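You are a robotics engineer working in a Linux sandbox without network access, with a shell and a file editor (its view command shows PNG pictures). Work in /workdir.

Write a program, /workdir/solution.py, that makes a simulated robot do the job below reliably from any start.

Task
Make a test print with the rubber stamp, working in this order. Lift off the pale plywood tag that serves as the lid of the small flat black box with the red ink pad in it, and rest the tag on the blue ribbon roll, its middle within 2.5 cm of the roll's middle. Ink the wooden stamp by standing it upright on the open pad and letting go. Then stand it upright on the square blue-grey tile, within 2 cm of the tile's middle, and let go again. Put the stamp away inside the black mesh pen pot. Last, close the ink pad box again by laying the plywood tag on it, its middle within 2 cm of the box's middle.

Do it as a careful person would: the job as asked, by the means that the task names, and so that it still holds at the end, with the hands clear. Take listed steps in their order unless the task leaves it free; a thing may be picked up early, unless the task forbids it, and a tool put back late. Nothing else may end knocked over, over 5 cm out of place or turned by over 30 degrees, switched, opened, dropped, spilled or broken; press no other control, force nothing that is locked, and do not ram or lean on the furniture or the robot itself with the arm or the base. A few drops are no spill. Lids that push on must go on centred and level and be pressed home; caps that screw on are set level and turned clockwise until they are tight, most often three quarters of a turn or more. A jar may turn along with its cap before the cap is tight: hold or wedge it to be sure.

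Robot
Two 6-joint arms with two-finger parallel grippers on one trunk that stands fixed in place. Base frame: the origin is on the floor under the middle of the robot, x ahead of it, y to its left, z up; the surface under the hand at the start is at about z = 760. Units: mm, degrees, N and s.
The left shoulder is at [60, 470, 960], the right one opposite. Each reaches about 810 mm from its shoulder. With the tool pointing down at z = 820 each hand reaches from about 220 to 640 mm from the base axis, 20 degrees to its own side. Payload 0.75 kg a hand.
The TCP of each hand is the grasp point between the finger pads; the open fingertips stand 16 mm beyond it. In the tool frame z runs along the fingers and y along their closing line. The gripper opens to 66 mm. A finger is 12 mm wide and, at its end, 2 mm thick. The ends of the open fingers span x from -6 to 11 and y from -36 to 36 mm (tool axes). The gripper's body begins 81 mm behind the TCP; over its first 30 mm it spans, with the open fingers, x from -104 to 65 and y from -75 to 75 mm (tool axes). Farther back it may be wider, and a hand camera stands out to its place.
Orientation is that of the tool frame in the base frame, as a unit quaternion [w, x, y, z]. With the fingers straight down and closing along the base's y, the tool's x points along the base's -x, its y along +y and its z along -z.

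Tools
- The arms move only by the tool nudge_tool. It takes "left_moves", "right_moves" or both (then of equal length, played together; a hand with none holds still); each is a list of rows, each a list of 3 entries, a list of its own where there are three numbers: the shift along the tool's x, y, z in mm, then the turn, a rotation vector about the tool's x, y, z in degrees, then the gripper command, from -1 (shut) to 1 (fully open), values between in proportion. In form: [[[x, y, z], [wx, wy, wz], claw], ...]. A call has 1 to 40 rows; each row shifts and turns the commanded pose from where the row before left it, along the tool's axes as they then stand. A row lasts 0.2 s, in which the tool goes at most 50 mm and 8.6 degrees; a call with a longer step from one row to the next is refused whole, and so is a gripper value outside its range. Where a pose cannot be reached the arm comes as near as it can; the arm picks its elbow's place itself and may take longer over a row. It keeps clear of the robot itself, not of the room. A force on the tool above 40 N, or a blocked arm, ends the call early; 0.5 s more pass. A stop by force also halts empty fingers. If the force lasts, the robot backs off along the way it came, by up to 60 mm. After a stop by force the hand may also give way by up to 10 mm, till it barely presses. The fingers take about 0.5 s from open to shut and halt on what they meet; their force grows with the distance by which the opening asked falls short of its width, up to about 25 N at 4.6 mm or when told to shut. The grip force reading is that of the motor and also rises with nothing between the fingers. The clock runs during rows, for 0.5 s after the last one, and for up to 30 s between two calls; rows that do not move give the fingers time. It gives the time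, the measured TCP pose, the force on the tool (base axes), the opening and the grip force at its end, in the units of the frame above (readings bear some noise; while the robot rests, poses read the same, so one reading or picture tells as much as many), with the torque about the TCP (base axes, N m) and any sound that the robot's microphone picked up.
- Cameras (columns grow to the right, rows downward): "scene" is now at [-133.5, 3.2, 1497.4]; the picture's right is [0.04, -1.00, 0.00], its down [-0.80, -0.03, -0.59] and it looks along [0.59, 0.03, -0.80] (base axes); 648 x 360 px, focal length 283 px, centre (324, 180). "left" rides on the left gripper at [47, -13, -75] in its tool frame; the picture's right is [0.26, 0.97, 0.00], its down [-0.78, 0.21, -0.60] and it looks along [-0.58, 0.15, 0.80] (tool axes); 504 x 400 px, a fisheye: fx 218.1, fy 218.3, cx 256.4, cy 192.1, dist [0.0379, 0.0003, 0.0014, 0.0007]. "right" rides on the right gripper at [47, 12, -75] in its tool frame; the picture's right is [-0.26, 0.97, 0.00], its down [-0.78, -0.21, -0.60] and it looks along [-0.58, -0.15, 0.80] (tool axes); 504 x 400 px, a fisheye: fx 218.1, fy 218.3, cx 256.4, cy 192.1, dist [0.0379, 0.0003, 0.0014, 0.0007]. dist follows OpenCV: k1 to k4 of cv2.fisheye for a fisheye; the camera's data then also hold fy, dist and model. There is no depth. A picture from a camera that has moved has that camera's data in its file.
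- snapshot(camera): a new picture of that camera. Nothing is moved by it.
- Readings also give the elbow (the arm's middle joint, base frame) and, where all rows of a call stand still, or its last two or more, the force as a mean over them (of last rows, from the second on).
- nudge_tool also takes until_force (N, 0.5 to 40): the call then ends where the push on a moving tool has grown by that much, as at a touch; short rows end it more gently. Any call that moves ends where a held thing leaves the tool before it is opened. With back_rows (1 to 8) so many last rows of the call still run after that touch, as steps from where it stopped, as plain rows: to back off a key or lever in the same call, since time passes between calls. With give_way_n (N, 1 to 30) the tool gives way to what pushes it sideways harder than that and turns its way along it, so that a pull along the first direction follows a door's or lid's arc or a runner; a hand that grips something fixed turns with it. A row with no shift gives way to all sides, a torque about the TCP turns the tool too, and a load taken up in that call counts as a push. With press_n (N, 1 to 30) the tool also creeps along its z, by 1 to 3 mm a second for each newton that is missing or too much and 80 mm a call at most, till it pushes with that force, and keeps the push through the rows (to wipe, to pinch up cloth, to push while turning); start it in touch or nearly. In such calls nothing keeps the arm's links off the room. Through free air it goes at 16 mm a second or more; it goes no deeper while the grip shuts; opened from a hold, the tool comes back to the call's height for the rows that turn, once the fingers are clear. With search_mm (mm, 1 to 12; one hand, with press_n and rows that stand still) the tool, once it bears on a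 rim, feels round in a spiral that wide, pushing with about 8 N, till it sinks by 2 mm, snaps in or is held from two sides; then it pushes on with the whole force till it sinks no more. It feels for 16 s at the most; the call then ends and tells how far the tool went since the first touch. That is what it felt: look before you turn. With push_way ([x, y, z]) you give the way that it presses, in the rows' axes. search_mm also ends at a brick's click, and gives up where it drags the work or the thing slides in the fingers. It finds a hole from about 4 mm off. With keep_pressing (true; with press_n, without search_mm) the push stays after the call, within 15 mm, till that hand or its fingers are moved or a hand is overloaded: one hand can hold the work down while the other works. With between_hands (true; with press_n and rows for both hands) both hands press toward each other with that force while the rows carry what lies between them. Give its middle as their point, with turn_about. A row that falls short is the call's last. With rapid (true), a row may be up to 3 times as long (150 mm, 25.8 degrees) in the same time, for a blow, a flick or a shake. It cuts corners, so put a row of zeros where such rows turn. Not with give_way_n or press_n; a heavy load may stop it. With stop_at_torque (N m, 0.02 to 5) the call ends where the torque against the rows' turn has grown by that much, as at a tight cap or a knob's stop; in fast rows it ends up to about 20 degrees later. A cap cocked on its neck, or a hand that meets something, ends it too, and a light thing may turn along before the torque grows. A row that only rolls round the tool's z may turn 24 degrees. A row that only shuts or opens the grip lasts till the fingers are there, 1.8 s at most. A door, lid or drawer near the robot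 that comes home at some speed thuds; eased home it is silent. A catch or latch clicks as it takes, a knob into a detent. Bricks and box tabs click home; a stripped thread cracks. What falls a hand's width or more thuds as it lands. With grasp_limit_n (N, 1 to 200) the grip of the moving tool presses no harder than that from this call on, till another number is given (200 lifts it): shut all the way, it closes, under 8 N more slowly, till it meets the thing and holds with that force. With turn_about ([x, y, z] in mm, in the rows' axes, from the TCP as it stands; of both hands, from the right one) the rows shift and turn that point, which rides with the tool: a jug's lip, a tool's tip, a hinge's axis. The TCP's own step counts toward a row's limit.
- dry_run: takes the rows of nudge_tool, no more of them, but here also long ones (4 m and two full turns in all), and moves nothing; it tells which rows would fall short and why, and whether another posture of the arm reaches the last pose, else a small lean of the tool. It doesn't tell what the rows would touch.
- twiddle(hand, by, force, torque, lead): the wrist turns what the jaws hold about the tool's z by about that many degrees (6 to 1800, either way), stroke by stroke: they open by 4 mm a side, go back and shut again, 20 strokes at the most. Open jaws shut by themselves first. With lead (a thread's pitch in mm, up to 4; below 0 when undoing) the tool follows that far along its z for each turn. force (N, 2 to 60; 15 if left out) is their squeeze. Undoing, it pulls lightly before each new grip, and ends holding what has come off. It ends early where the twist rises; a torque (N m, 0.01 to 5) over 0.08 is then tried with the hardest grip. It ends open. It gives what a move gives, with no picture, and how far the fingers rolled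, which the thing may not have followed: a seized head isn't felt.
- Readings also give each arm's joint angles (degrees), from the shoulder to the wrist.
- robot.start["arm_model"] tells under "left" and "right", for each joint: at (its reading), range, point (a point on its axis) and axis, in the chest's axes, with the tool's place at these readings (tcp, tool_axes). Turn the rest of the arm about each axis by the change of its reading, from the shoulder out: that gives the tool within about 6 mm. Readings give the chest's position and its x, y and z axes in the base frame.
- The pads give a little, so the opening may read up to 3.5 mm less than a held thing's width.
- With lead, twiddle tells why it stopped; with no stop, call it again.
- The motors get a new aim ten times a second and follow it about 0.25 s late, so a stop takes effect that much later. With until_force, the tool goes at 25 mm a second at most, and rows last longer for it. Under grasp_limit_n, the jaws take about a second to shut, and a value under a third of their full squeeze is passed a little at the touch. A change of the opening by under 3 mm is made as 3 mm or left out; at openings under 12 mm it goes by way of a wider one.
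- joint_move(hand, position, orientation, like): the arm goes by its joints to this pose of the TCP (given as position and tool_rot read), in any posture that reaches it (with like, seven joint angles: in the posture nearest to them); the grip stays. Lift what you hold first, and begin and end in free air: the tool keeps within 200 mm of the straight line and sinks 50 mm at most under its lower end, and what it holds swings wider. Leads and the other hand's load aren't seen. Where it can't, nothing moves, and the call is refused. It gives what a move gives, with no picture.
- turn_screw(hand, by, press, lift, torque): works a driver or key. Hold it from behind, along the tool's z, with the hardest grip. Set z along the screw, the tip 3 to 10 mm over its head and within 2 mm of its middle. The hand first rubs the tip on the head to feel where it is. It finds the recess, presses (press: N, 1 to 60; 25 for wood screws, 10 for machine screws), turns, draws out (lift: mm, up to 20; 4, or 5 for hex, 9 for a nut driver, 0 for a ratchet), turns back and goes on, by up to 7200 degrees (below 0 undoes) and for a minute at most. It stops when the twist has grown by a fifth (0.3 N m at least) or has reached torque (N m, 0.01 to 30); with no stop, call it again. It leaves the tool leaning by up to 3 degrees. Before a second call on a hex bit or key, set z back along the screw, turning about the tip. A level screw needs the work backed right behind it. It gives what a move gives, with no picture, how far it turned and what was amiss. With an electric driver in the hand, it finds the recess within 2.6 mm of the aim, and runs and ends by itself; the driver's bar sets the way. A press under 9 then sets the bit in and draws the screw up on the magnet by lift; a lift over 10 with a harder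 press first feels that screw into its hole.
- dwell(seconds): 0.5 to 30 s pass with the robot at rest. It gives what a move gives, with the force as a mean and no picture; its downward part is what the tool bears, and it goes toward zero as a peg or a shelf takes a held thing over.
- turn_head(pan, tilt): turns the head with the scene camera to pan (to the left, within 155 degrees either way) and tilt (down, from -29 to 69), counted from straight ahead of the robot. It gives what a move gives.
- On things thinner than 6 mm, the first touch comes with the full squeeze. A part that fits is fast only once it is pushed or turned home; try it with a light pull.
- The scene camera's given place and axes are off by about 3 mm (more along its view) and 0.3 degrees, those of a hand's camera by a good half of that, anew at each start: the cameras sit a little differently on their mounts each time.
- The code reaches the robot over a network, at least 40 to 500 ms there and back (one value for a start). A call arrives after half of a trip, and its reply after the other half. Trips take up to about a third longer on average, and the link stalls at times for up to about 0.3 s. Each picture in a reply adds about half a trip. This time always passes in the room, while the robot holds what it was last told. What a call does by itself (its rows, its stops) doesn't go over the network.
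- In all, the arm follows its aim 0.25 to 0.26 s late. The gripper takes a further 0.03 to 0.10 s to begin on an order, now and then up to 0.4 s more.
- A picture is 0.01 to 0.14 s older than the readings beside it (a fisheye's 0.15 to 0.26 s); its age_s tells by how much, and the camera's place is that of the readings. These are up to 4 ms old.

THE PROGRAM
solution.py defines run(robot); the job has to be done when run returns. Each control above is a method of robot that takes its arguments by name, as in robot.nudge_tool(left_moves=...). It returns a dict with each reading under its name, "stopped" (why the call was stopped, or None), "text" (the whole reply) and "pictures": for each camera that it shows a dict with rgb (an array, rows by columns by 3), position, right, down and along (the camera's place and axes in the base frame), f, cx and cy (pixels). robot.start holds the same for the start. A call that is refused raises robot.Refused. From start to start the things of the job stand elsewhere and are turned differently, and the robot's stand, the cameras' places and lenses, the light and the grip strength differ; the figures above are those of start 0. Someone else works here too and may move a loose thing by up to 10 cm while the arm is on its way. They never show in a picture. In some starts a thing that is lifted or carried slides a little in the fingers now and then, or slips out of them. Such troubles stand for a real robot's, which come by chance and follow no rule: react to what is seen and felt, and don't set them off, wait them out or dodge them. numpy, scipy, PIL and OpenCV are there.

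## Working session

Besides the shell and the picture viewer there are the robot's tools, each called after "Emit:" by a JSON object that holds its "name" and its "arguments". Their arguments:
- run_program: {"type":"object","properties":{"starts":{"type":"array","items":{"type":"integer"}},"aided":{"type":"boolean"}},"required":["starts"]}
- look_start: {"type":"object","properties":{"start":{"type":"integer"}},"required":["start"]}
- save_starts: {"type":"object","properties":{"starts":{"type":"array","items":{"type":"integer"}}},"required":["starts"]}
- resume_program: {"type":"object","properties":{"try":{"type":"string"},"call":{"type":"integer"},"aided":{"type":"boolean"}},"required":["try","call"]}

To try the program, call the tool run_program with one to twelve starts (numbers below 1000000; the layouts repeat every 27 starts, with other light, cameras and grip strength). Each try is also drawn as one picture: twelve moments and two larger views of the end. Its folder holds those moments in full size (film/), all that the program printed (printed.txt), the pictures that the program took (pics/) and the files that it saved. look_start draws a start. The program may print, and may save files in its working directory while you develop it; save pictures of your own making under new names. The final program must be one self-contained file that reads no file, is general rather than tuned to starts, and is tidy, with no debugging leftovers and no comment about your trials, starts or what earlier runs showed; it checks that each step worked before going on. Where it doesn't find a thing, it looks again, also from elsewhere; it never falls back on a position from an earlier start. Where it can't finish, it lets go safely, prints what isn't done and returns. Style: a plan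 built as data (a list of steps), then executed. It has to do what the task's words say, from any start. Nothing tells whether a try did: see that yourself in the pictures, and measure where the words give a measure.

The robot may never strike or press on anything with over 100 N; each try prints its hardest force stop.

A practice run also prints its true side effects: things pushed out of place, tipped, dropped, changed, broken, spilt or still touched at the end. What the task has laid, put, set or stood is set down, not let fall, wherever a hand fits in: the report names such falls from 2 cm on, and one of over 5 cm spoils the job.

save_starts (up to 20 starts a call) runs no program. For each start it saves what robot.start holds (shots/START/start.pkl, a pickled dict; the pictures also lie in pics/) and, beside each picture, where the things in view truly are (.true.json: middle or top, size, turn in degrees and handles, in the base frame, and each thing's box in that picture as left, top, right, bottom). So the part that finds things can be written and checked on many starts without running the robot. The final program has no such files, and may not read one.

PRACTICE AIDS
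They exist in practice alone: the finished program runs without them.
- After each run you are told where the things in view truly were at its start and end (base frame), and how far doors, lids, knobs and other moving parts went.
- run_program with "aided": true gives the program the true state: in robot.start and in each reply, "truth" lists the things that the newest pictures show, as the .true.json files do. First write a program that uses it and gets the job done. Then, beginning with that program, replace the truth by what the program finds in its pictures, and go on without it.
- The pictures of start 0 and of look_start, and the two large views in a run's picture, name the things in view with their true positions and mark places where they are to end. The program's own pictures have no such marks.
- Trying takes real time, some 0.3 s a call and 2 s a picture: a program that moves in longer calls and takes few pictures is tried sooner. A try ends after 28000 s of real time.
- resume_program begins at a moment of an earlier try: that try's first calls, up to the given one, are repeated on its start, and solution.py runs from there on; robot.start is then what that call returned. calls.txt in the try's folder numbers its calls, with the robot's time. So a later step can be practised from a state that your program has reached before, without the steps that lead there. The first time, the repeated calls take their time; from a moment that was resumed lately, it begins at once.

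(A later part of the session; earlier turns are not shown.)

```bash
cd /workdir && sed -n 1,520p solution.py
```

```text
"""Make a test print with the rubber stamp.

PLAN (at the end of this file) lists what has to be put where. For each step the
program surveys the table with the scene camera, chooses a hand and a grasp that
serve both ends of the move, steers by the hand camera, and checks the outcome
before it goes on. Units are mm and degrees; a pose is a 4x4 matrix.
"""
import contextlib
import copy
import functools
import itertools
from dataclasses import dataclass

import cv2
import numpy as np
from scipy.spatial import ConvexHull
from scipy.spatial.transform import Rotation

X, Y, Z = np.eye(3)


class Setback(Exception):
    """Something did not go as expected; the step is tried afresh."""


class Slip(Setback):
    """The held thing has left the fingers."""

    def __init__(self, thing):
        super().__init__(f"the {thing.name} slipped out of the fingers")
        self.thing = thing


# ------------------------------------------------------------------ geometry

def shift(*vector):
    pose = np.eye(4)
    pose[:3, 3] = np.hstack(vector)
    return pose


def turn(axis, degrees=1.0):
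    pose = np.eye(4)
    pose[:3, :3] = Rotation.from_rotvec(np.radians(degrees) * np.asarray(axis, float)).as_matrix()
    return pose


def raised(pose, height):
    return shift(0, 0, height) @ pose


def inverse(pose):
    return np.linalg.inv(pose)


def apply(pose, points):
    return points @ pose[:3, :3].T + pose[:3, 3]


def twisted(pose, twist):
    """The pose shifted by twist[:3] and turned about its own origin by twist[3:]."""
    result = turn(twist[3:]) @ pose
    result[:3, 3] = pose[:3, 3] + twist[:3]
    return result


def twist_between(start, end):
    rotation = Rotation.from_matrix(end[:3, :3] @ start[:3, :3].T)
    return np.r_[end[:3, 3] - start[:3, 3], rotation.as_rotvec(degrees=True)]


def size(vector):
    return np.linalg.norm(vector, axis=-1)


def unit(vector):
    return vector / (size(vector)[..., None] + 1e-12)


def lean_of(pose):
    """The angle between the pose's z and the vertical."""
    return np.degrees(np.arccos(np.minimum(np.abs(pose[..., 2, 2]), 1)))


def yaws(span, step, base=np.eye(4)):
    return [turn(Z, yaw) @ base for yaw in np.arange(0, span, step)]


def rectangle(length, width):
    return [(x * length / 2, y * width / 2) for x in (-1, 1) for y in (-1, 1)]


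def prism(corners, *heights):
    return np.array([(x, y, z) for x, y in corners for z in heights], float)


def lathe(*profile, sides=24):
    angles = np.arange(sides) * 2 * np.pi / sides
    return np.array([(r * np.cos(a), r * np.sin(a), z) for r, z in profile for a in angles])


class Solid:
    """A convex solid, given by its corners."""

    def __init__(self, corners):
        self.corners = corners
        planes = ConvexHull(corners).equations
        self.planes = planes[np.unique(planes.round(4), axis=0, return_index=True)[1]]

    def distance(self, points):
        return (points @ self.planes[:, :3].T + self.planes[:, 3]).max(-1)

    def blocks(self, eye, points, margin, reach):
        """Which rays from the eye meet the solid within reach (1 is at the point)."""
        height = self.planes[:, :3] @ eye + self.planes[:, 3] - margin
        rate = (points - eye) @ self.planes[:, :3].T + 1e-9
        crossing = -height / rate
        enter = np.where(rate < 0, crossing, 0).max(1)
        leave = np.where(rate > 0, crossing, np.inf).min(1)
        return enter < np.minimum(leave, reach)


def outline(parts, eye, spacing):
    """Points and tangents along the silhouette of convex parts, as seen from the eye."""
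    ahead = unit(np.vstack(parts).mean(0) - eye)
    side = unit(np.cross(ahead, [0.3, 0.9, 0.1]))
    axes = np.column_stack([side, np.cross(ahead, side), ahead])

    def flat(points):
        seen = (points - eye) @ axes
        return seen[:, :2] / np.maximum(seen[:, 2:], 1e-3)

    rims = [part[cv2.convexHull(flat(part).astype(np.float32), returnPoints=False).ravel()]
            for part in parts]
    points, tangents = [], []
    for rim in rims:
        edges = np.roll(rim, -1, 0) - rim
        ends = np.r_[0, np.cumsum(size(edges))]
        along = np.arange(spacing / 2, ends[-1], spacing)
        index = np.searchsorted(ends, along) - 1
        tangent = unit(edges[index])
        point = rim[index] + tangent * (along - ends[index])[:, None]
        free = np.ones(len(point), bool)
        for other in (flat(r) for r in rims if r is not rim):
            side = unit(np.roll(other, -1, 0) - other)
            offset = flat(point)[:, None] - other
            free &= (side[:, 0] * offset[..., 1] - side[:, 1] * offset[..., 0]).min(1) < -1e-3
        points.append(point[free])
        tangents.append(tangent[free])
    return np.vstack(points), np.vstack(tangents)


# -------------------------------------------------------------------- things

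@dataclass(eq=False)
class Thing:
    """A shape in its own frame: z is up, and the origin is the middle of its foot."""
    name: str
    height: float
    solids: list    # what it fills
    marks: list     # (colour, convex parts) whose outline shows in a picture
    rests: list     # the ways in which it can rest on a level surface

    def distance(self, points):
        return np.min([solid.distance(points) for solid in self.solids], axis=0)

    def skin(self):
        """Points all over its surface."""
        if self is POT:
            return lathe(*itertools.product((POT_BORE, POT_RADIUS), (98, 80, 60, 40, 20)), sides=48)
        points = []
        for solid in self.solids:
            for corners in solid.corners[ConvexHull(solid.corners).simplices]:
                count = int(size(corners - corners[[1, 2, 0]]).max() / 6) + 1
                points += [np.array([i, j, count - i - j]) @ corners / count
                           for i in range(count + 1) for j in range(count + 1 - i)]
        points = np.array(points)
        return points[np.unique((points / 3).round(), axis=0, return_index=True)[1]]

    def tilt(self, pose):
        """The rotation vector that would bring it from this pose to the nearest rest."""
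        up = max((rest[2, :3] for rest in self.rests), key=lambda up: up @ pose[2, :3])
        up = pose[:3, :3] @ up
        return unit(np.cross(up, Z)) * np.degrees(np.arccos(min(up[2], 1)))

    def settled(self, pose, level):
        """The pose in which it comes to rest on a surface so high over the table."""
        pose = twisted(pose, np.r_[0, 0, 0, self.tilt(pose)])
        return raised(pose, level - lowest(self.solids, pose))


TABLE_Z = 760.0
WORK_AREA = np.array([[190.0, -480.0], [720.0, 480.0]])


def lowest(solids, poses):
    """The height over the table of the solids' lowest point, for one pose or many."""
    corners = np.vstack([solid.corners for solid in solids])
    return (poses[..., 2, :3] @ corners.T).min(-1) + poses[..., 2, 3] - TABLE_Z


TAG_WIDTH, KNOB_WIDTH, POT_RADIUS, POT_BORE, POT_FLOOR = 50.0, 25.0, 41.0, 37.5, 4.0
RIBBON_END = Solid(lathe((33.5, 0), (33.5, 25)))    # how far it may stand off its roll
TAG_FACE = [(-45, -12), (-33, -25), (45, -25), (45, 25), (-33, 25), (-45, 12)]
STAMP_PARTS = [prism(rectangle(49, 25), 4.6, 15.8), lathe((7, 15.8), (5.6, 35.8)),
               lathe((5.6, 35.8), (12.8, 50.4), (11.2, 60.3), (10, 62.2))]

TAG = Thing("tag", 3, [Solid(prism(TAG_FACE, 0, 3))],
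            [("pale wood", [prism(TAG_FACE, 3)])], yaws(360, 12))
STAMP = Thing("stamp", 65, [Solid(prism(rectangle(50, 26), 0, 16)), *map(Solid, STAMP_PARTS[1:])],
              [("wood", STAMP_PARTS)],
              yaws(180, 18) + yaws(360, 18, shift(0, 25, 13) @ turn(X, 90))
              + yaws(360, 18, shift(-25, 0, 28.5) @ turn(Y, 109)))
BOX = Thing("ink pad box", 15,
            [Solid(prism(rectangle(90, 60), 0, 12)), Solid(prism(rectangle(76, 46), 12, 15))],
            [("red", [prism(rectangle(74.7, 45), 12, 15.3)]),
             ("dark", [prism(rectangle(88.8, 59.1), 0.8, 11)])], yaws(180, 10))
TILE = Thing("tile", 6, [Solid(prism(rectangle(75, 75), 0, 6))],
             [("blue-grey", [prism(rectangle(73.6, 73.6), 4.3, 5.5)])], yaws(90, 10))
ROLL = Thing("ribbon roll", 25, [Solid(lathe((28.5, 0), (28.5, 25)))],
             [("blue", [lathe((28.6, 0), (28.6, 25.4))])], [np.eye(4)])
POT = Thing("pen pot", 98, [Solid(lathe((POT_RADIUS, 0), (POT_RADIUS, 98)))],
            [("dark", [lathe((40.8, 0), (40.8, 9.3))]),
             ("dark", [lathe((POT_RADIUS, 92), (POT_RADIUS, 97.2))])], [np.eye(4)])
THINGS = [ROLL, TILE, POT, TAG, BOX, STAMP]    # in the order in which they are searched for
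SUPPORTS = [ROLL, TILE, BOX]

# One finger in the tool frame, by cross-sections: z, span in x, span in y beyond half the gap.
FINGER_TIP = [(16.7, (-1.4, 8.4), (0, 1.6)), (-24, (-16, 16.6), (4, 19.4))]
FINGER_ROOT = [FINGER_TIP[1], (-44, (-23, 22), (5, 25)), (-64, (-30, 31), (5, 26)),
               (-81, (-25, 28), (5, 26))]
FINGER_END = [FINGER_TIP[0], (-12, (-11.7, 14.2), (2.8, 14.2))]
FINGERTIPS = np.array([3.5, 0, 16.5])
HOUSING = [Solid(prism(itertools.product(xs, ys), *zs)) for xs, ys, zs in (
    ((-38, 38), (-76, 76), (-81, -150)),      # gripper body
    ((-104, 0), (-50, 50), (-81, -150)),      # bracket
    ((30, 70), (-38, 38), (-58, -110)))]      # camera


def fingers(sections, gap):
    corners = np.array([(x, gap / 2 + y, z) for z, xs, ys in sections for x in xs for y in ys])
    return [corners * (1, side, 1) for side in (-1, 1)]


@functools.lru_cache(maxsize=None)
def finger_solids(gap):
    return [Solid(corners) for corners in fingers(FINGER_TIP, gap) + fingers(FINGER_ROOT, gap)]


# -------------------------------------------------------------------- vision

def ramp(values, low, high):
    return np.clip((values - low) / (high - low), 0, 1).astype(np.float32)


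class View:
    """A picture, its camera, and how strongly each pixel shows each colour."""

    def __init__(self, shot):
        self.rgb = np.asarray(shot["rgb"], np.float32)
        self.focal = np.array([shot["f"], shot.get("fy", shot["f"])])
        self.centre = np.array([shot["cx"], shot["cy"]])
        self.close = shot.get("model") == "fisheye"    # taken from a hand
        self.lens = np.asarray(shot["dist"]) if self.close else None
        self.reach = 340 if self.close else np.inf     # how far off it tells where a thing is
        axes = np.column_stack([shot["right"], shot["down"], shot["along"]])
        self.pose = shift(shot["position"])
        self.pose[:3, :3] = Rotation.from_matrix(axes).as_matrix()
        self.screens = []    # (solid, pose in the camera's frame) of what rides in front of it
        self.colours = self._colours()

    def _colours(self):
        """Colours are judged against the table's, which takes out light and colour cast."""
        spots = table_grid(10).reshape(-1, 3)
        table = self.sample(self.rgb, self.project(spots[self.shows(spots)])[None])[0]
        table = table[table.mean(1) > 0.6 * np.percentile(table.mean(1), 85)]
        white, rgb = np.median(table, axis=0) + 5, self.rgb + 5
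        exposed = np.minimum(white * (rgb / white).max(2, keepdims=True), 260)
        red, green, blue = np.moveaxis(np.log(rgb / exposed), 2, 0)
        warm, leafy = red - blue, green - (red + blue) / 2
        bright = rgb.mean(2) / white.mean()
        woody = ramp(leafy, -0.06, 0) * ramp(leafy - 0.2 * warm, 0.11, 0.06)
        return {
            "pale wood": ramp(green - blue, 0.035, 0.11) * woody * ramp(bright, 0.5, 0.85),
            "wood": ramp(warm, 0.08, 0.36) * woody * ramp(bright, 0.15, 0.3),
            "blue-grey": (ramp(green - red, 0.03, 0.1) * ramp(leafy, 0.2, 0.12)
                          * ramp(warm, -0.5, -0.3) * ramp(bright, 0.3, 0.5)),
            "blue": ramp(-warm, 0.2, 0.9),
            "red": ramp(red - green, 0.2, 0.6),
            "dark": ((ramp(bright, 0.8, 0.5) + 0.7 * ramp(bright, 0.5, 0.25))
                     * ramp(np.abs(warm), 0.6, 0.35)),
        }

    def seen_from(self, pose):
        view = copy.copy(self)
        view.pose = pose
        return view

    @property
    def eye(self):
        return self.pose[:3, 3]

    def project(self, points):
        seen = (points - self.eye) @ self.pose[:3, :3]
        radius = size(seen[..., :2]) + 1e-9
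        angle = np.arctan2(radius, seen[..., 2])
        if self.close:
            spread = angle * np.polyval([*self.lens[::-1], 1], angle ** 2)
        else:
            spread = np.tan(np.minimum(angle, 1.5))
        return seen[..., :2] * (spread / radius)[..., None] * self.focal + self.centre

    def shows(self, points, border=5):
        pixels = self.project(points)
        inside = ((pixels > border) & (pixels < np.array(self.rgb.shape[1::-1]) - border)).all(-1)
        if self.close:
            inside &= size(pixels - self.centre) < 0.47 * self.rgb.shape[1] - border
        return inside

    @staticmethod
    def sample(image, pixels):
        pixels = pixels.astype(np.float32)
        return cv2.remap(image, pixels[..., 0], pixels[..., 1], cv2.INTER_LINEAR)

    def edges(self, colour, points, tangents, search):
        """Where the colour ends near each outline point: pixel, outward normal, found."""
        pixels = self.project(points)
        along = unit(self.project(points + 0.2 * tangents) - pixels)
        normals = np.column_stack([along[:, 1], -along[:, 0]])

        def across(image, offsets):
            return self.sample(image, pixels[:, None] + offsets[..., None] * normals[:, None])

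        offsets = np.arange(-search - 2, search + 2.1, 0.5)
        profile = across(self.colours[colour], offsets[None])
        profile = (profile[:, :-2] + profile[:, 1:-1] + profile[:, 2:]) / 3
        drop, offsets = profile[:, :-6] - profile[:, 6:], offsets[4:-4]
        best = np.argmax(drop * np.exp(-(offsets / (1.5 * search + 1)) ** 2), axis=1)
        offset = offsets[best]
        for _ in range(3):
            shades = across(self.rgb, offset[:, None] + np.arange(-3, 3.1, 0.5))
            outside = shades[:, -3:].mean(1)
            contrast = shades[:, :3].mean(1) - outside
            cover = ((shades[:, 3:-3].mean(1) - outside) * contrast).sum(1)
            offset = offset + np.clip(3.5 * (cover / (size(contrast) ** 2 + 1) - 0.5), -0.6, 0.6)
        found = drop[np.arange(len(best)), best] > 0.3
        return pixels + offset[:, None] * normals, normals, found


def table_grid(step, height=0.0):
    xs, ys = (np.arange(low, high, step) for low, high in WORK_AREA.T)
    return np.dstack(np.meshgrid(xs, ys, [TABLE_Z + height], indexing="ij"))


@dataclass(eq=False)
class Body:
    """A thing (or, without one, the hand with its camera) whose pose is to be fitted."""
    thing: Thing
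    pose: np.ndarray
    doubt: tuple           # how far off the given pose may be, as a twist
    visible: int = 0       # outline points that nothing hides
    matched: int = 0       # those of them that lie on an edge of the right colour

    @property
    def match(self):
        return self.matched / max(self.visible, 1)

    @property
    def found(self):
        return self.matched >= 8 and self.match >= 0.5


FIXED = (1e-3,) * 6
RESTING = (3, 3, 0.1, 0.05, 0.05, 4)
LOOSE = (10, 10, 10, 15, 15, 15)


def hidden(eye, points, screens, margin):
    """Which points lie behind one of the screens, given as (solid, pose)."""
    result = np.zeros(len(points), bool)
    reach = 1 - 5 / size(points - eye)
    for solid, pose in screens:
        back = inverse(pose)
        result |= solid.blocks(apply(back, eye), apply(back, points), margin, reach)
    return result


def visible_marks(view, thing, pose, screens, margin=1.5):
    """For each mark of the thing: its colour and the outline points in plain view."""
    spacing = max(1.5, 1.4 * size(pose[:3, 3] - view.eye) / view.focal[0])
    screens = [*screens, *((solid, view.pose @ at) for solid, at in view.screens)]
    for colour, parts in thing.marks:
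        points, tangents = outline([apply(pose, part) for part in parts], view.eye, spacing)
        clear = view.shows(points) & ~hidden(view.eye, points, screens, margin)
        if clear.any():
            yield colour, points[clear], tangents[clear]


def screens_of(poses, but=None):
    """The solids that hide what lies behind them; the pot's mesh doesn't."""
    return [(solid, pose) for thing, pose in poses.items() if thing not in (but, POT)
            for solid in thing.solids]


def fit(view, bodies, carrier=None, screens=(), searches=None):
    """Move the bodies, and the carrier of the camera, till outlines lie on picture edges."""
    searches = searches or ((16, 11, 8, 5, 3, 2, 2) if view.close else (4, 2, 2, 1.5))
    carrier = carrier or Body(None, np.eye(4), FIXED)
    everything = [carrier, *bodies]
    given = [body.pose for body in everything]
    mount = inverse(carrier.pose) @ view.pose
    stiffness = 1 / np.hstack([body.doubt for body in everything]) ** 2
    for search in searches:
        view = view.seen_from(carrier.pose @ mount)
        sightings = []
        for index, body in enumerate(bodies, 1):
            body.visible = body.matched = 0
            others = screens_of({b.thing: b.pose for b in bodies}, but=body.thing)
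            for colour, points, tangents in visible_marks(view, body.thing, body.pose,
                                                          [*screens, *others]):
                pixels, normals, found = view.edges(colour, points, tangents, search)
                body.visible += len(points)
                sightings.append((index, apply(inverse(body.pose), points[found]),
                                  pixels[found], normals[found]))
        for last in (False, False, True):
            view = view.seen_from(carrier.pose @ mount)
            normal = np.diag(stiffness)
            pull = -stiffness * np.hstack([twist_between(pose, body.pose)
                                           for pose, body in zip(given, everything)])
            for index, local, pixels, normals in sightings:
                body = everything[index]
                points = apply(body.pose, local)
                miss, *moved = [((view.project(points + 0.1 * axis) - pixels) * normals).sum(1)
                                for axis in (0 * X, X, Y, Z)]
                slope = (np.column_stack(moved) - miss[:, None]) / 0.1
                rows = np.zeros((len(miss), len(stiffness)))
                for slot, sign in ((0, -1), (index, 1)):
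                    lever = np.radians(points - everything[slot].pose[:3, 3])
                    rows[:, 6 * slot:6 * slot + 6] = sign * np.c_[slope, np.cross(lever, slope)]
                weighted = rows.T / (1 + (miss / (0.3 * search)) ** 2)
                normal += weighted @ rows
                pull -= weighted @ miss
                body.matched += int(last * (np.abs(miss) < 1.2).sum())
            for body, step in zip(everything, np.linalg.solve(normal, pull).reshape(-1, 6)):
                body.pose = twisted(body.pose, step)


def candidates(view, thing, others):
    """Poses in which the thing might rest, the likeliest first, each with its score."""
    cell, reach, half = 2.0, 16, 75
    grid = table_grid(cell)
    pixels, shown = view.project(grid), view.shows(grid) & (size(grid - view.eye) < view.reach)

    def footprint(parts, origin, shape):
        mask = np.zeros(shape, np.uint8)
        for part in parts:
            rays = part - view.eye
            ground = view.eye + rays * ((TABLE_Z - view.eye[2]) / np.minimum(rays[:, 2:], -1))
            corners = np.clip((ground - origin)[:, 1::-1] / cell, -2000, 2000) * 16
            cv2.fillConvexPoly(mask, cv2.convexHull(corners.astype(np.int32)), 1, shift=4)
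        return mask

    if thing is STAMP and TAG in others:
        tag = footprint([apply(others[TAG], TAG.solids[0].corners)], grid[0, 0], shown.shape)
        shown &= cv2.dilate(tag, np.ones((3, 3))) == 0
    maps = {colour: np.minimum(view.sample(view.colours[colour], pixels), shown)
            for colour, _ in thing.marks}
    main = maps[thing.marks[0][0]]
    blobs = cv2.GaussianBlur(main, (0, 0), 7) - cv2.GaussianBlur(main, (0, 0), 20)
    peaks = np.argwhere((blobs == cv2.dilate(blobs, np.ones((21, 21)))) & (blobs > 0.08))
    peaks = sorted(peaks, key=lambda peak: -blobs[tuple(peak)])[:4 + 40 // len(thing.rests)]
    maps = {colour: np.pad(image, half + reach) for colour, image in maps.items()}
    band = cv2.getStructuringElement(cv2.MORPH_ELLIPSE, (9, 9))
    found = []
    for row, column in peaks:
        spot, span = grid[row, column], 2 * (half + reach) + 1
        level = support_level(thing, spot, others)
        for rest in thing.rests:
            middle = apply(rest, Z * (thing is not POT) * thing.height / 2)
            seen = spot + (view.eye - spot) * (level + middle[2]) / (view.eye[2] - TABLE_Z)
            pose = shift(seen - middle) @ rest
            score = 0
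            for colour, parts in thing.marks:
                mask = footprint([apply(pose, part) for part in parts], spot - half * cell,
                                 (2 * half + 1,) * 2)
                inner, outer = mask - cv2.erode(mask, band), cv2.dilate(mask, band) - mask
                kernel = inner / (inner.sum() + 1.0) - outer / (outer.sum() + 1.0)
                window = maps[colour][row:row + span, column:column + span]
                score += cv2.matchTemplate(window, kernel.astype(np.float32), cv2.TM_CCORR)
            best = np.array(np.unravel_index(np.argmax(score), score.shape))
            found.append((score.max() / len(thing.marks), shift((best - reach) * cell, 0) @ pose))
    return sorted(found, key=lambda item: -item[0])


def support_level(thing, spot, others):
    """Height over the table of whatever the thing would rest on at this spot."""
    if thing is TAG and BOX not in others:
        return BOX.height
    if thing not in (TAG, STAMP):
        return 0.0
    under = [other.height for other, pose in others.items() if other in SUPPORTS
             and other.distance(apply(inverse(pose), np.r_[spot[:2], TABLE_Z + 3])) < 0]
    return max(under, default=0.0)


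def find(view, thing, others, known=None):
    """The pose of the thing in this picture, or None. Its last known pose is given some credit."""
    guesses = [pose for score, pose in candidates(view, thing, others)[:4] if score > 0.3]
    if thing is BOX and TAG in others:
        guesses.append(BOX.settled(others[TAG], 0))
    options = [(pose, -0.2 * (lean_of(pose) > 30 and not view.close)) for pose in guesses]
    if known is not None:
        options.append((known, 0.2))
    slack = (3, 1, 1) if view.close else FIXED[:3]    # a hand camera's own pose is less sure
    doubts = [(10, 10, *slack, 10)] + [LOOSE] * (view.close and thing in (TAG, STAMP))
    found = []
    for (guess, credit), doubt in itertools.product(options, doubts):
        body = Body(thing, guess, doubt)
        fit(view, [body], screens=screens_of(others))
```

```bash
cd /workdir && sed -n 520,950p solution.py
```

```text
        fit(view, [body], screens=screens_of(others))
        if not body.found or (view.close and body.matched < 40):
            continue
        change = twist_between(guess, body.pose)
        if doubt is LOOSE:
            credit -= 0.15
        elif guess is known and not view.close and size(change) < 18:
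            change *= 0    # the scene camera can't tell it any better
        else:
            change[2:5] = 0
        found.append((body.match + credit, twisted(guess, change)))
    return max(found, key=lambda item: item[0])[1] if found else None


# ---------------------------------------------------------------------- arms

DOWN = np.diag([-1.0, 1.0, -1.0, 1.0])    # fingers down, hand camera on the near side
FULL_GAP = 66.0
WRIST_STOP = 123       # the wrist bends no farther
SHOULDER_LEAD = 1.3    # a rising shoulder sticks till its aim is this far ahead


class Arm:
    """One arm: its kinematics, its readings, and how they differ from the truth."""

    def __init__(self, robot, name, side):
        self.robot, self.name = robot, name
        model = robot.start["arm_model"][name]
        shoulder, elbow, wrist = np.array(model["point"])[[1, 3, 5]]
        self.shoulder = shoulder + robot.start["chest position"]
        self.upper, self.fore, self.hand = size(np.diff([shoulder, elbow, wrist, model["tcp"]],
                                                        axis=0))
        self.note(robot.start)
        self.aim = self.sent = self.read    # the pose aimed at, without and with that lead
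        self.opening = FULL_GAP
        self.parking = shift(300, 400 * side, 1000) @ DOWN
        self.picture = View(robot.start["pictures"][name])    # the latest one
        self.mount = inverse(self.read) @ self.picture.pose
        self.error = np.zeros(6)    # twist from the read pose to the true one
        self.sighted = False        # whether that twist has been measured yet
        self.load = None            # the thing in the fingers
        self.grasp = None           # the tool's pose in the frame of the load
        self.barred = []            # tool poses that have proved unworkable

    def note(self, reply):
        self.read = shift(reply[f"{self.name}_position"])
        self.read[:3, :3] = Rotation.from_quat(
            np.roll(reply[f"{self.name}_tool_rot"], -1)).as_matrix()
        self.gap = reply[f"{self.name}_finger_gap"]

    @property
    def pose(self):
        return twisted(self.read, self.error)

    def as_read(self, pose):
        return twisted(pose, -self.error)

    def joints(self, poses):
        """Waist, shoulder, elbow and wrist angles that come nearest to these poses."""
        offset = poses[..., :3, 3] - self.hand * poses[..., :3, 2] - self.shoulder
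        waist = np.arctan2(offset[..., 1], offset[..., 0])
        cosine = ((size(offset) ** 2 - self.upper ** 2 - self.fore ** 2)
                  / (2 * self.upper * self.fore))
        elbow = np.arccos(np.clip(cosine, -1, 0.985))
        shoulder = (np.arctan2(size(offset[..., :2]), offset[..., 2])
                    - np.arctan2(self.fore * np.sin(elbow), self.upper + self.fore * np.cos(elbow)))
        forearm = Rotation.from_euler("ZY", np.stack([waist, shoulder + elbow], -1)).as_matrix()
        hand = np.swapaxes(forearm, -1, -2) @ poses[..., :3, :3]
        wrist = [np.arctan2(hand[..., 1, 2], hand[..., 0, 2]),
                 np.arccos(np.clip(hand[..., 2, 2], np.cos(np.radians(WRIST_STOP)), 1)),
                 np.arctan2(hand[..., 2, 1], -hand[..., 2, 0])]
        return np.degrees(np.stack([waist, shoulder, elbow, *wrist], -1))

    def pose_at(self, joints):
        waist, shoulder, elbow, roll, pitch, spin = joints
        return (shift(self.shoulder) @ turn(Z, waist) @ turn(Y, shoulder) @ shift(self.upper * Z)
                @ turn(Y, elbow) @ shift(self.fore * Z) @ turn(Z, roll) @ turn(Y, pitch)
                @ turn(Z, spin) @ shift(self.hand * Z))

    def strain(self, poses):
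        """How awkward the arm is in these poses; infinite where it can't work."""
        _, shoulder, elbow, roll, pitch, spin = np.moveaxis(self.joints(poses), -1, 0)
        cost = (np.maximum(45 - elbow, 0) ** 2 / 120 + np.maximum(35 - pitch, 0) ** 2 / 150
                + np.maximum(np.abs(spin) - 60, 0) / 50)
        works = ((elbow > 20) & (elbow < 150) & (shoulder < 79) & (np.abs(roll) < 110)
                 & (pitch > 12) & (pitch < 118) & (np.abs(spin) < 160))
        return np.where(works, cost, np.inf)

    def line(self, start, end, pace=20.0):
        """Poses from start to end, turning the way the joints do, gently at both ends."""
        first, last = self.joints(start), self.joints(end)
        quarters = [self.pose_at(joints) for joints in np.linspace(first, last, 5)]
        swing = 4 * max(size(twist_between(*pair)[3:]) for pair in zip(quarters, quarters[1:]))
        count = int(max(size(end[:3, 3] - start[:3, 3]) / pace, swing / 4,
                        np.abs(last - first).max() / 4.5)) + 1
        poses = []
        for part in np.arange(1, count + 1) / count:
            part -= 0.6 * np.sin(2 * np.pi * part) / (2 * np.pi)
            pose = self.pose_at(first + part * (last - first))
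            pose[:3, 3] = start[:3, 3] + part * (end[:3, 3] - start[:3, 3])
            poses.append(self.pose_at(self.joints(pose)))
        return poses

    def rows(self, poses, openings):
        """The argument of a call that sends the arm through these poses, one row each."""
        steps = [twist_between(np.eye(4), inverse(before) @ after)
                 for before, after in zip([self.sent, *poses], poses)]
        return {f"{self.name}_moves": [
            [step[:3].tolist(), step[3:].tolist(), 2 * opening / FULL_GAP - 1]
            for step, opening in zip(steps, openings)]}

    def reaches(self, poses):
        """Whether the robot itself finds that the arm can go through these poses."""
        reply = self.robot.dry_run(**self.rows(poses, itertools.repeat(self.opening)))
        return "fall short" not in reply["text"]

    def gets_to(self, pose):
        """The same for coming down to a true pose, with the aim a little below it."""
        pose = self.as_read(pose)
        return self.reaches([*self.line(self.aim, raised(pose, 50))[::-5][::-1], raised(pose, -8)])

    def bar(self, pose, reason):
        """Keep plans away from this pose; gives the setback to raise."""
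        self.barred.append(pose)
        return Setback(reason)

    def play(self, poses, leads=0.0, openings=None):
        """Send the aim through these poses, each with its lead of the shoulder and its opening."""
        sent = [self.pose_at(self.joints(pose) - (0, lead, 0, 0, 0, 0))
                for pose, lead in zip(poses, np.broadcast_to(leads, len(poses)))]
        openings = openings or [self.opening] * len(poses)
        for first in range(0, len(poses), 40):
            part = slice(first, first + 40)
            try:
                reply = self.robot.nudge_tool(**self.rows(sent[part], openings[part]))
            except self.robot.Refused as refusal:
                raise Setback(f"the {self.name} arm refused to move: {refusal}") from refusal
            self.note(reply)
            self.aim, self.sent, self.opening = poses[part][-1], sent[part][-1], openings[part][-1]
            halted = reply["stopped"]
            if not halted and "out of reach" in reply["text"]:
                halted = "out of reach"
            if halted:
                self.aim = self.sent = self.read
            if self.load and self.gap < KNOB_WIDTH / 3:
                lost, self.load = self.load, None
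                raise Slip(lost)
            if halted:
                raise Setback(f"the {self.name} arm was stopped: {halted}")

    def follow(self, waypoints, pace=20.0):
        """Go through true poses, to within the joints' friction."""
        stops = [self.aim]
        for pose in map(self.as_read, waypoints):
            if size(twist_between(stops[-1], pose)) > 0.5:
                stops.append(pose)
        poses = [pose for start, end in zip(stops, stops[1:])
                 for pose in self.line(start, end, pace)]
        if poses:
            rising = np.diff(self.joints(np.array([self.aim, *poses]))[:, 1]) < 0
            self.play(poses + poses[-1:], SHOULDER_LEAD * np.r_[rising, rising[-1]])

    def rise(self, height):
        self.follow([twisted(raised(self.aim, height), self.error)], pace=10.0)

    def lower(self, target, within=0.9, beyond=0.0):
        """Come down to a true pose, or till the tool bears on something; gives the height left.

        The joints stick, so the aim only ever goes down, by what is still missing.
        """
        stuck = 0.0
        for _ in range(20):
            miss = (target - self.pose)[:3, 3]
            height, lag = -miss[2], (self.read - self.aim)[2, 3]
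            bearing = (stuck > 4 and lag > 9) or (stuck > 2 and beyond > 0 and height < 3)
            if bearing or height + beyond < within:
                break
            if height > 9:
                drop = min(height - (5 if height < 18 else 11), 25) + max(-lag, 0)
            else:
                drop = np.clip(height + beyond, 1.5, 2.7) + max(-lag, 0)
            aim, before = self.as_read(target), self.read[2, 3]
            aim[:3, 3] = self.aim[:3, 3] + np.r_[miss[:2] * np.clip(height / 15, 0, 0.9), -drop]
            poses = self.line(self.aim, aim, pace=8.0)
            if not self.reaches(poses):
                raise self.bar(target, f"the {self.name} arm can't get any lower")
            self.play(poses + poses[-1:])
            stuck = stuck + drop if before - self.read[2, 3] < 0.3 * drop else 0.0
        return (self.pose - target)[2, 3]

    def grip(self, opening):
        """Work the jaws in a few steps, with the downward push eased."""
        steps = int(np.clip(abs(opening - self.gap) / 8, 1, 4))
        openings = np.clip(np.linspace(self.gap, opening, steps + 1)[1:], 0, FULL_GAP).tolist()
        self.play([self.aim] * (steps + 2), SHOULDER_LEAD / 2, openings + [opening] * 2)

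    def view(self, tool, with_load=True):
        """The latest picture as if taken at this tool pose, with what the hand puts in its way."""
        screens = [(solid, np.eye(4)) for solid in finger_solids(round(self.gap))]
        if self.load and with_load:
            screens += [(solid, inverse(self.grasp)) for solid in self.load.solids]
        view = self.picture.seen_from(tool @ self.mount)
        view.screens = [(solid, inverse(self.mount) @ pose) for solid, pose in screens]
        return view

    def snap(self):
        """Take a picture, and measure in it how the load sits in the fingers."""
        self.picture = View(self.robot.snapshot(camera=self.name)["pictures"][self.name])
        if self.load:
            self.check_load()
        return self.view(self.pose)

    def check_load(self):
        """The load is sought as it was taken, and then as if it had slid or swung."""
        view, bodies = self.view(np.eye(4), with_load=False), []
        pivot = shift(FINGERTIPS - 6 * Z)
        for slide, swing in [*itertools.product((0, -9, 9), (0, -20, 20)),
                             *((0, swing) for swing in range(40, 321, 14))]:
            slip = shift(slide * X) @ pivot @ turn(Y, swing) @ inverse(pivot)
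            bodies.append(Body(self.load, slip @ inverse(self.grasp), (3, 1, 3, 2, 5, 3)))
            fit(view, bodies[-1:])
            if bodies[0].match > 0.7:
                break
        body = max(bodies, key=lambda body: body.matched * (body.match + 0.2 * (body is bodies[0])))
        if body.match > 0.4:
            self.grasp = inverse(body.pose)

    def calibrate(self):
        """Find the camera's place on the hand, from the outline of the fingertips."""
        marks = [("dark", [end]) for end in fingers(FINGER_END, self.gap)]
        body = Body(Thing("fingers", 0, [], marks, []), np.eye(4), (1.5,) * 3 + (0.01,) * 3)
        self.snap()
        fit(self.picture.seen_from(self.mount), [body], searches=(10, 6, 4, 3, 2, 2))
        if body.match > 0.4:
            self.mount = inverse(body.pose) @ self.mount


# ------------------------------------------------------- keeping track of things

class Bench:
    """The table as the robot knows it, and the ways to get to know it."""

    def __init__(self, robot):
        self.robot = robot
        self.arms = [Arm(robot, "left", 1), Arm(robot, "right", -1)]
        self.poses = {}        # where each thing that is not held was last seen
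        self.seen = set()      # the things found since a hand last went to work
        self.fallen = set()    # the things that slipped, and have not been set down since
        self.head = None
        self.scene = View(robot.start["pictures"]["scene"])    # the latest one

    def others(self, *things):
        return {other: pose for other, pose in self.poses.items() if other not in things}

    def holder(self, thing):
        return next((arm for arm in self.arms if arm.load is thing), None)

    def forget(self, thing):
        del self.poses[thing]
        self.seen.discard(thing)

    def unbar(self):
        for arm in self.arms:
            arm.barred.clear()

    def snap(self, head):
        if head != self.head:
            self.robot.turn_head(pan=head[0], tilt=head[1])
            self.head = head
        self.scene = View(self.robot.snapshot(camera="scene")["pictures"]["scene"])
        return self.scene

    def note(self, view, things):
        """Take the poses of these things from the picture, as far as it shows them."""
        for thing in things:
            pose = find(view, thing, self.others(thing), self.poses.get(thing))
            if pose is None and thing is STAMP and self.pot_shows_stamp(view):
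                pose = raised(self.poses[POT], POT_FLOOR)
            if pose is not None:
                self.poses[thing] = pose
                self.seen.add(thing)

    def pot_shows_stamp(self, view):
        if view.close or POT not in self.seen:
            return False
        floor = apply(self.poses[POT], lathe((8, 10), (16, 10), (24, 10), (30, 10)))
        return (view.shows(floor).all()
                and view.sample(view.colours["wood"], view.project(floor)[None]).mean() > 0.2)

    def register(self, arm, focus, offset=(0, 0), loose=None):
        """Fit the hand and the things near it to its picture; gives a score and their bodies."""
        hand = Body(None, shift(*offset, 0) @ arm.pose,
                    (4, 4, 4, 0.7, 0.7, 0.7) if arm.sighted else (10, 10, 8, 2, 2, 2))
        view, bodies = arm.view(hand.pose), {}
        for thing, pose in self.poses.items():
            if thing is focus or size(pose[:3, 3] - view.eye) < view.reach:
                askew = thing is loose or size(thing.tilt(pose)) > 3
                bodies[thing] = Body(thing, pose, LOOSE if askew else RESTING)
        fit(view, list(bodies.values()), hand)
        return sum(body.matched for body in bodies.values()) - 25 * bool(loose), hand, bodies

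    def look(self, arm, focus):
        """Correct the poses of the hand and of the things near it by a hand picture."""
        view = arm.snap()
        tries = [self.register(arm, focus)]
        bodies = tries[0][2]
        if not arm.sighted or (focus and not bodies[focus].found):
            tries += [self.register(arm, focus, offset) for offset in rectangle(36, 36)]
        if focus is TAG and bodies[TAG].match < 0.85:
            tries.append(self.register(arm, focus, loose=TAG))
        _, hand, bodies = max(tries, key=lambda result: result[0])
        if focus and not bodies[focus].found:
            self.forget(focus)
            self.note(view, [focus])
            arm.error, arm.sighted = np.zeros(6), False
            raise Setback(f"the {focus.name} is not where it was")
        arm.error, arm.sighted = twist_between(arm.read, hand.pose), True
        self.poses.update({thing: body.pose for thing, body in bodies.items() if body.found})
        self.seen.update(thing for thing in bodies if thing is focus)
        moved = [thing for thing, body in bodies.items()
                 if thing in (POT, STAMP) and body.visible > 50 and body.match < 0.3]
        self.note(arm.view(arm.pose), moved)

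    def clearance(self, things, tool, gap, load=None):
        """The room between these things and the hand with its load, given as (thing, pose)."""
        poses = {thing: self.poses[thing] for thing in things
                 if size((self.poses[thing] - tool)[:2, 3]) < 230}
        if not poses:
            return np.inf
        skins = np.vstack([apply(pose, thing.skin) for thing, pose in poses.items()])
        local = apply(inverse(tool), skins)
        rooms = [solid.distance(local).min() for solid in finger_solids(round(gap)) + HOUSING]
        tips = apply(tool, np.vstack(fingers(FINGER_TIP[:1], gap)))
        rooms += [thing.distance(apply(inverse(pose), tips)).min() for thing, pose in poses.items()]
        if load:
            rooms.append(load[0].distance(apply(inverse(load[1]), skins)).min())
        return min(rooms)


# ------------------------------------------------------------ choosing a move

def pinch(spot, yaw, pitch, depth):
    """The tool pose that closes on a spot lying so deep behind the fingertips."""
    return shift(spot) @ turn(Z, yaw) @ DOWN @ turn(Y, pitch) @ shift(depth * Z - FINGERTIPS)


@dataclass
class Handling:
    """How a thing is taken."""
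    width: float      # of the part that is gripped
    opening: float    # of the jaws on the way to it
    leeway: tuple     # how far off the tool may be along its x and y, and too low
    grasps: list      # (tool pose in the thing's frame, cost)


def knob_grasps(pitches, depth, dislike):
    """Grasps from all round, but for those in which the hand would meet the stamp's block."""
    grasps = [(pinch((0, 0, 50.5), yaw, pitch, depth), (min(abs(pitch), 90) / dislike) ** 2)
              for yaw in range(0, 360, 15) for pitch in pitches]
    block = STAMP.skin[STAMP.skin[:, 2] < 17]
    return [(grasp, cost) for grasp, cost in grasps
            if all(solid.distance(apply(inverse(grasp), block)).min() > 1
                   for solid in finger_solids(KNOB_WIDTH) + HOUSING)]


def edge_grasps():
    """The tag is best taken toward one end, where the fingertips pass beside the roll."""
    places = (-27, 0), (27, 0), (32, 1.5), (-30, 2), (-18, 4), (0, 5), (38, 5)
    return [(pinch((along, 0, tips + 5 * abs(np.sin(np.radians(pitch)))), yaw, pitch, 0),
             along_cost + tips_cost + (pitch / 14) ** 2)
            for along, along_cost in places
            for tips, tips_cost in ((-1.0, 0), (0.6, 4))
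            for yaw in (0, 180) for pitch in range(-40, 41, 8)]


HANDLING = {
    TAG: Handling(TAG_WIDTH, 58, (6, 3.2, 1.7), edge_grasps()),
    STAMP: Handling(KNOB_WIDTH, 42, (3.2, 5.5, 5), knob_grasps(range(-150, 151, 10), 10, 25)),
}
# For the pot the knob is held near the fingertips, so that the stamp reaches far down.
POT_GRASPS = knob_grasps(range(-18, 19, 6), 7, 8)
POT_LEAN = 20    # the most that the fingers may lean in the pot
STAND_CLEAR_X = 265    # nearer than this, a low gripper body comes close to the robot's stand
THROAT = np.array([0.5, 0, -18.5])    # the fingers fit into the pot up to this point of the tool


@dataclass
class Move:
    """One hand takes a thing and puts it down."""
    arm: Arm
    thing: Thing
    grasp: np.ndarray    # the tool's pose in the thing's frame
    onto: Thing          # None for the bare table
    berth: np.ndarray    # the thing's pose in the frame of that support, or in the base frame
    tools: tuple         # the tool's poses where it takes and where it leaves the thing
    cost: float


def berths(thing, onto):
    """The poses, in the frame of its support, in which the thing may be put, with their cost."""
    if onto is POT:
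        return [(raised(pose, POT_FLOOR + 15), 0) for pose in yaws(360, 30)]
    top = shift(0, 0, onto.height)
    if onto is ROLL:    # a little off its middle, for the fingers to stay away from the ribbon
        return [(top @ pose, 0) for off in (-9, 9) for pose in yaws(360, 15, shift(off * X))]
    if onto is TILE:
        return [(top @ pose, 0) for pose in yaws(360, 15)]
    if thing is TAG:
        return [(top, 0), (top @ turn(Z, 180), 3)]
    return [(top @ pose, 5 * pose[1, 0] ** 2) for pose in yaws(360, 15)]


def table_berths(thing, spot, now):
    """The same for a spot on the table, given the thing's present pose.

    A stamp that lies on its side may be stood on an edge, from which it tips upright,
    or failing that be laid down with its knob toward the robot.
    """
    ways = [(pose, 0) for pose in yaws(360, 30)]
    if thing is STAMP and lean_of(now) > 45:
        ways += [(pose, 5) for tip in (12 * X, -12 * X, 26 * Y, -26 * Y)
                 for pose in yaws(360, 30, turn(tip))]
        lying = shift(-now[:3, 3]) @ STAMP.settled(now, 0)
        ways += [(pose, 60 + 30 * pose[0, 2]) for pose in yaws(360, 30, lying)]
    ways = [(shift(spot) @ pose, cost) for pose, cost in ways]
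    return [(raised(pose, -lowest(thing.solids, pose)), cost) for pose, cost in ways]


def free_spots(bench, thing, nearest):
    """Bare places from this x on, those that are nearest to both shoulders first."""
    spots = [np.array([x, y, TABLE_Z]) for x in range(nearest, 530, 25)
```

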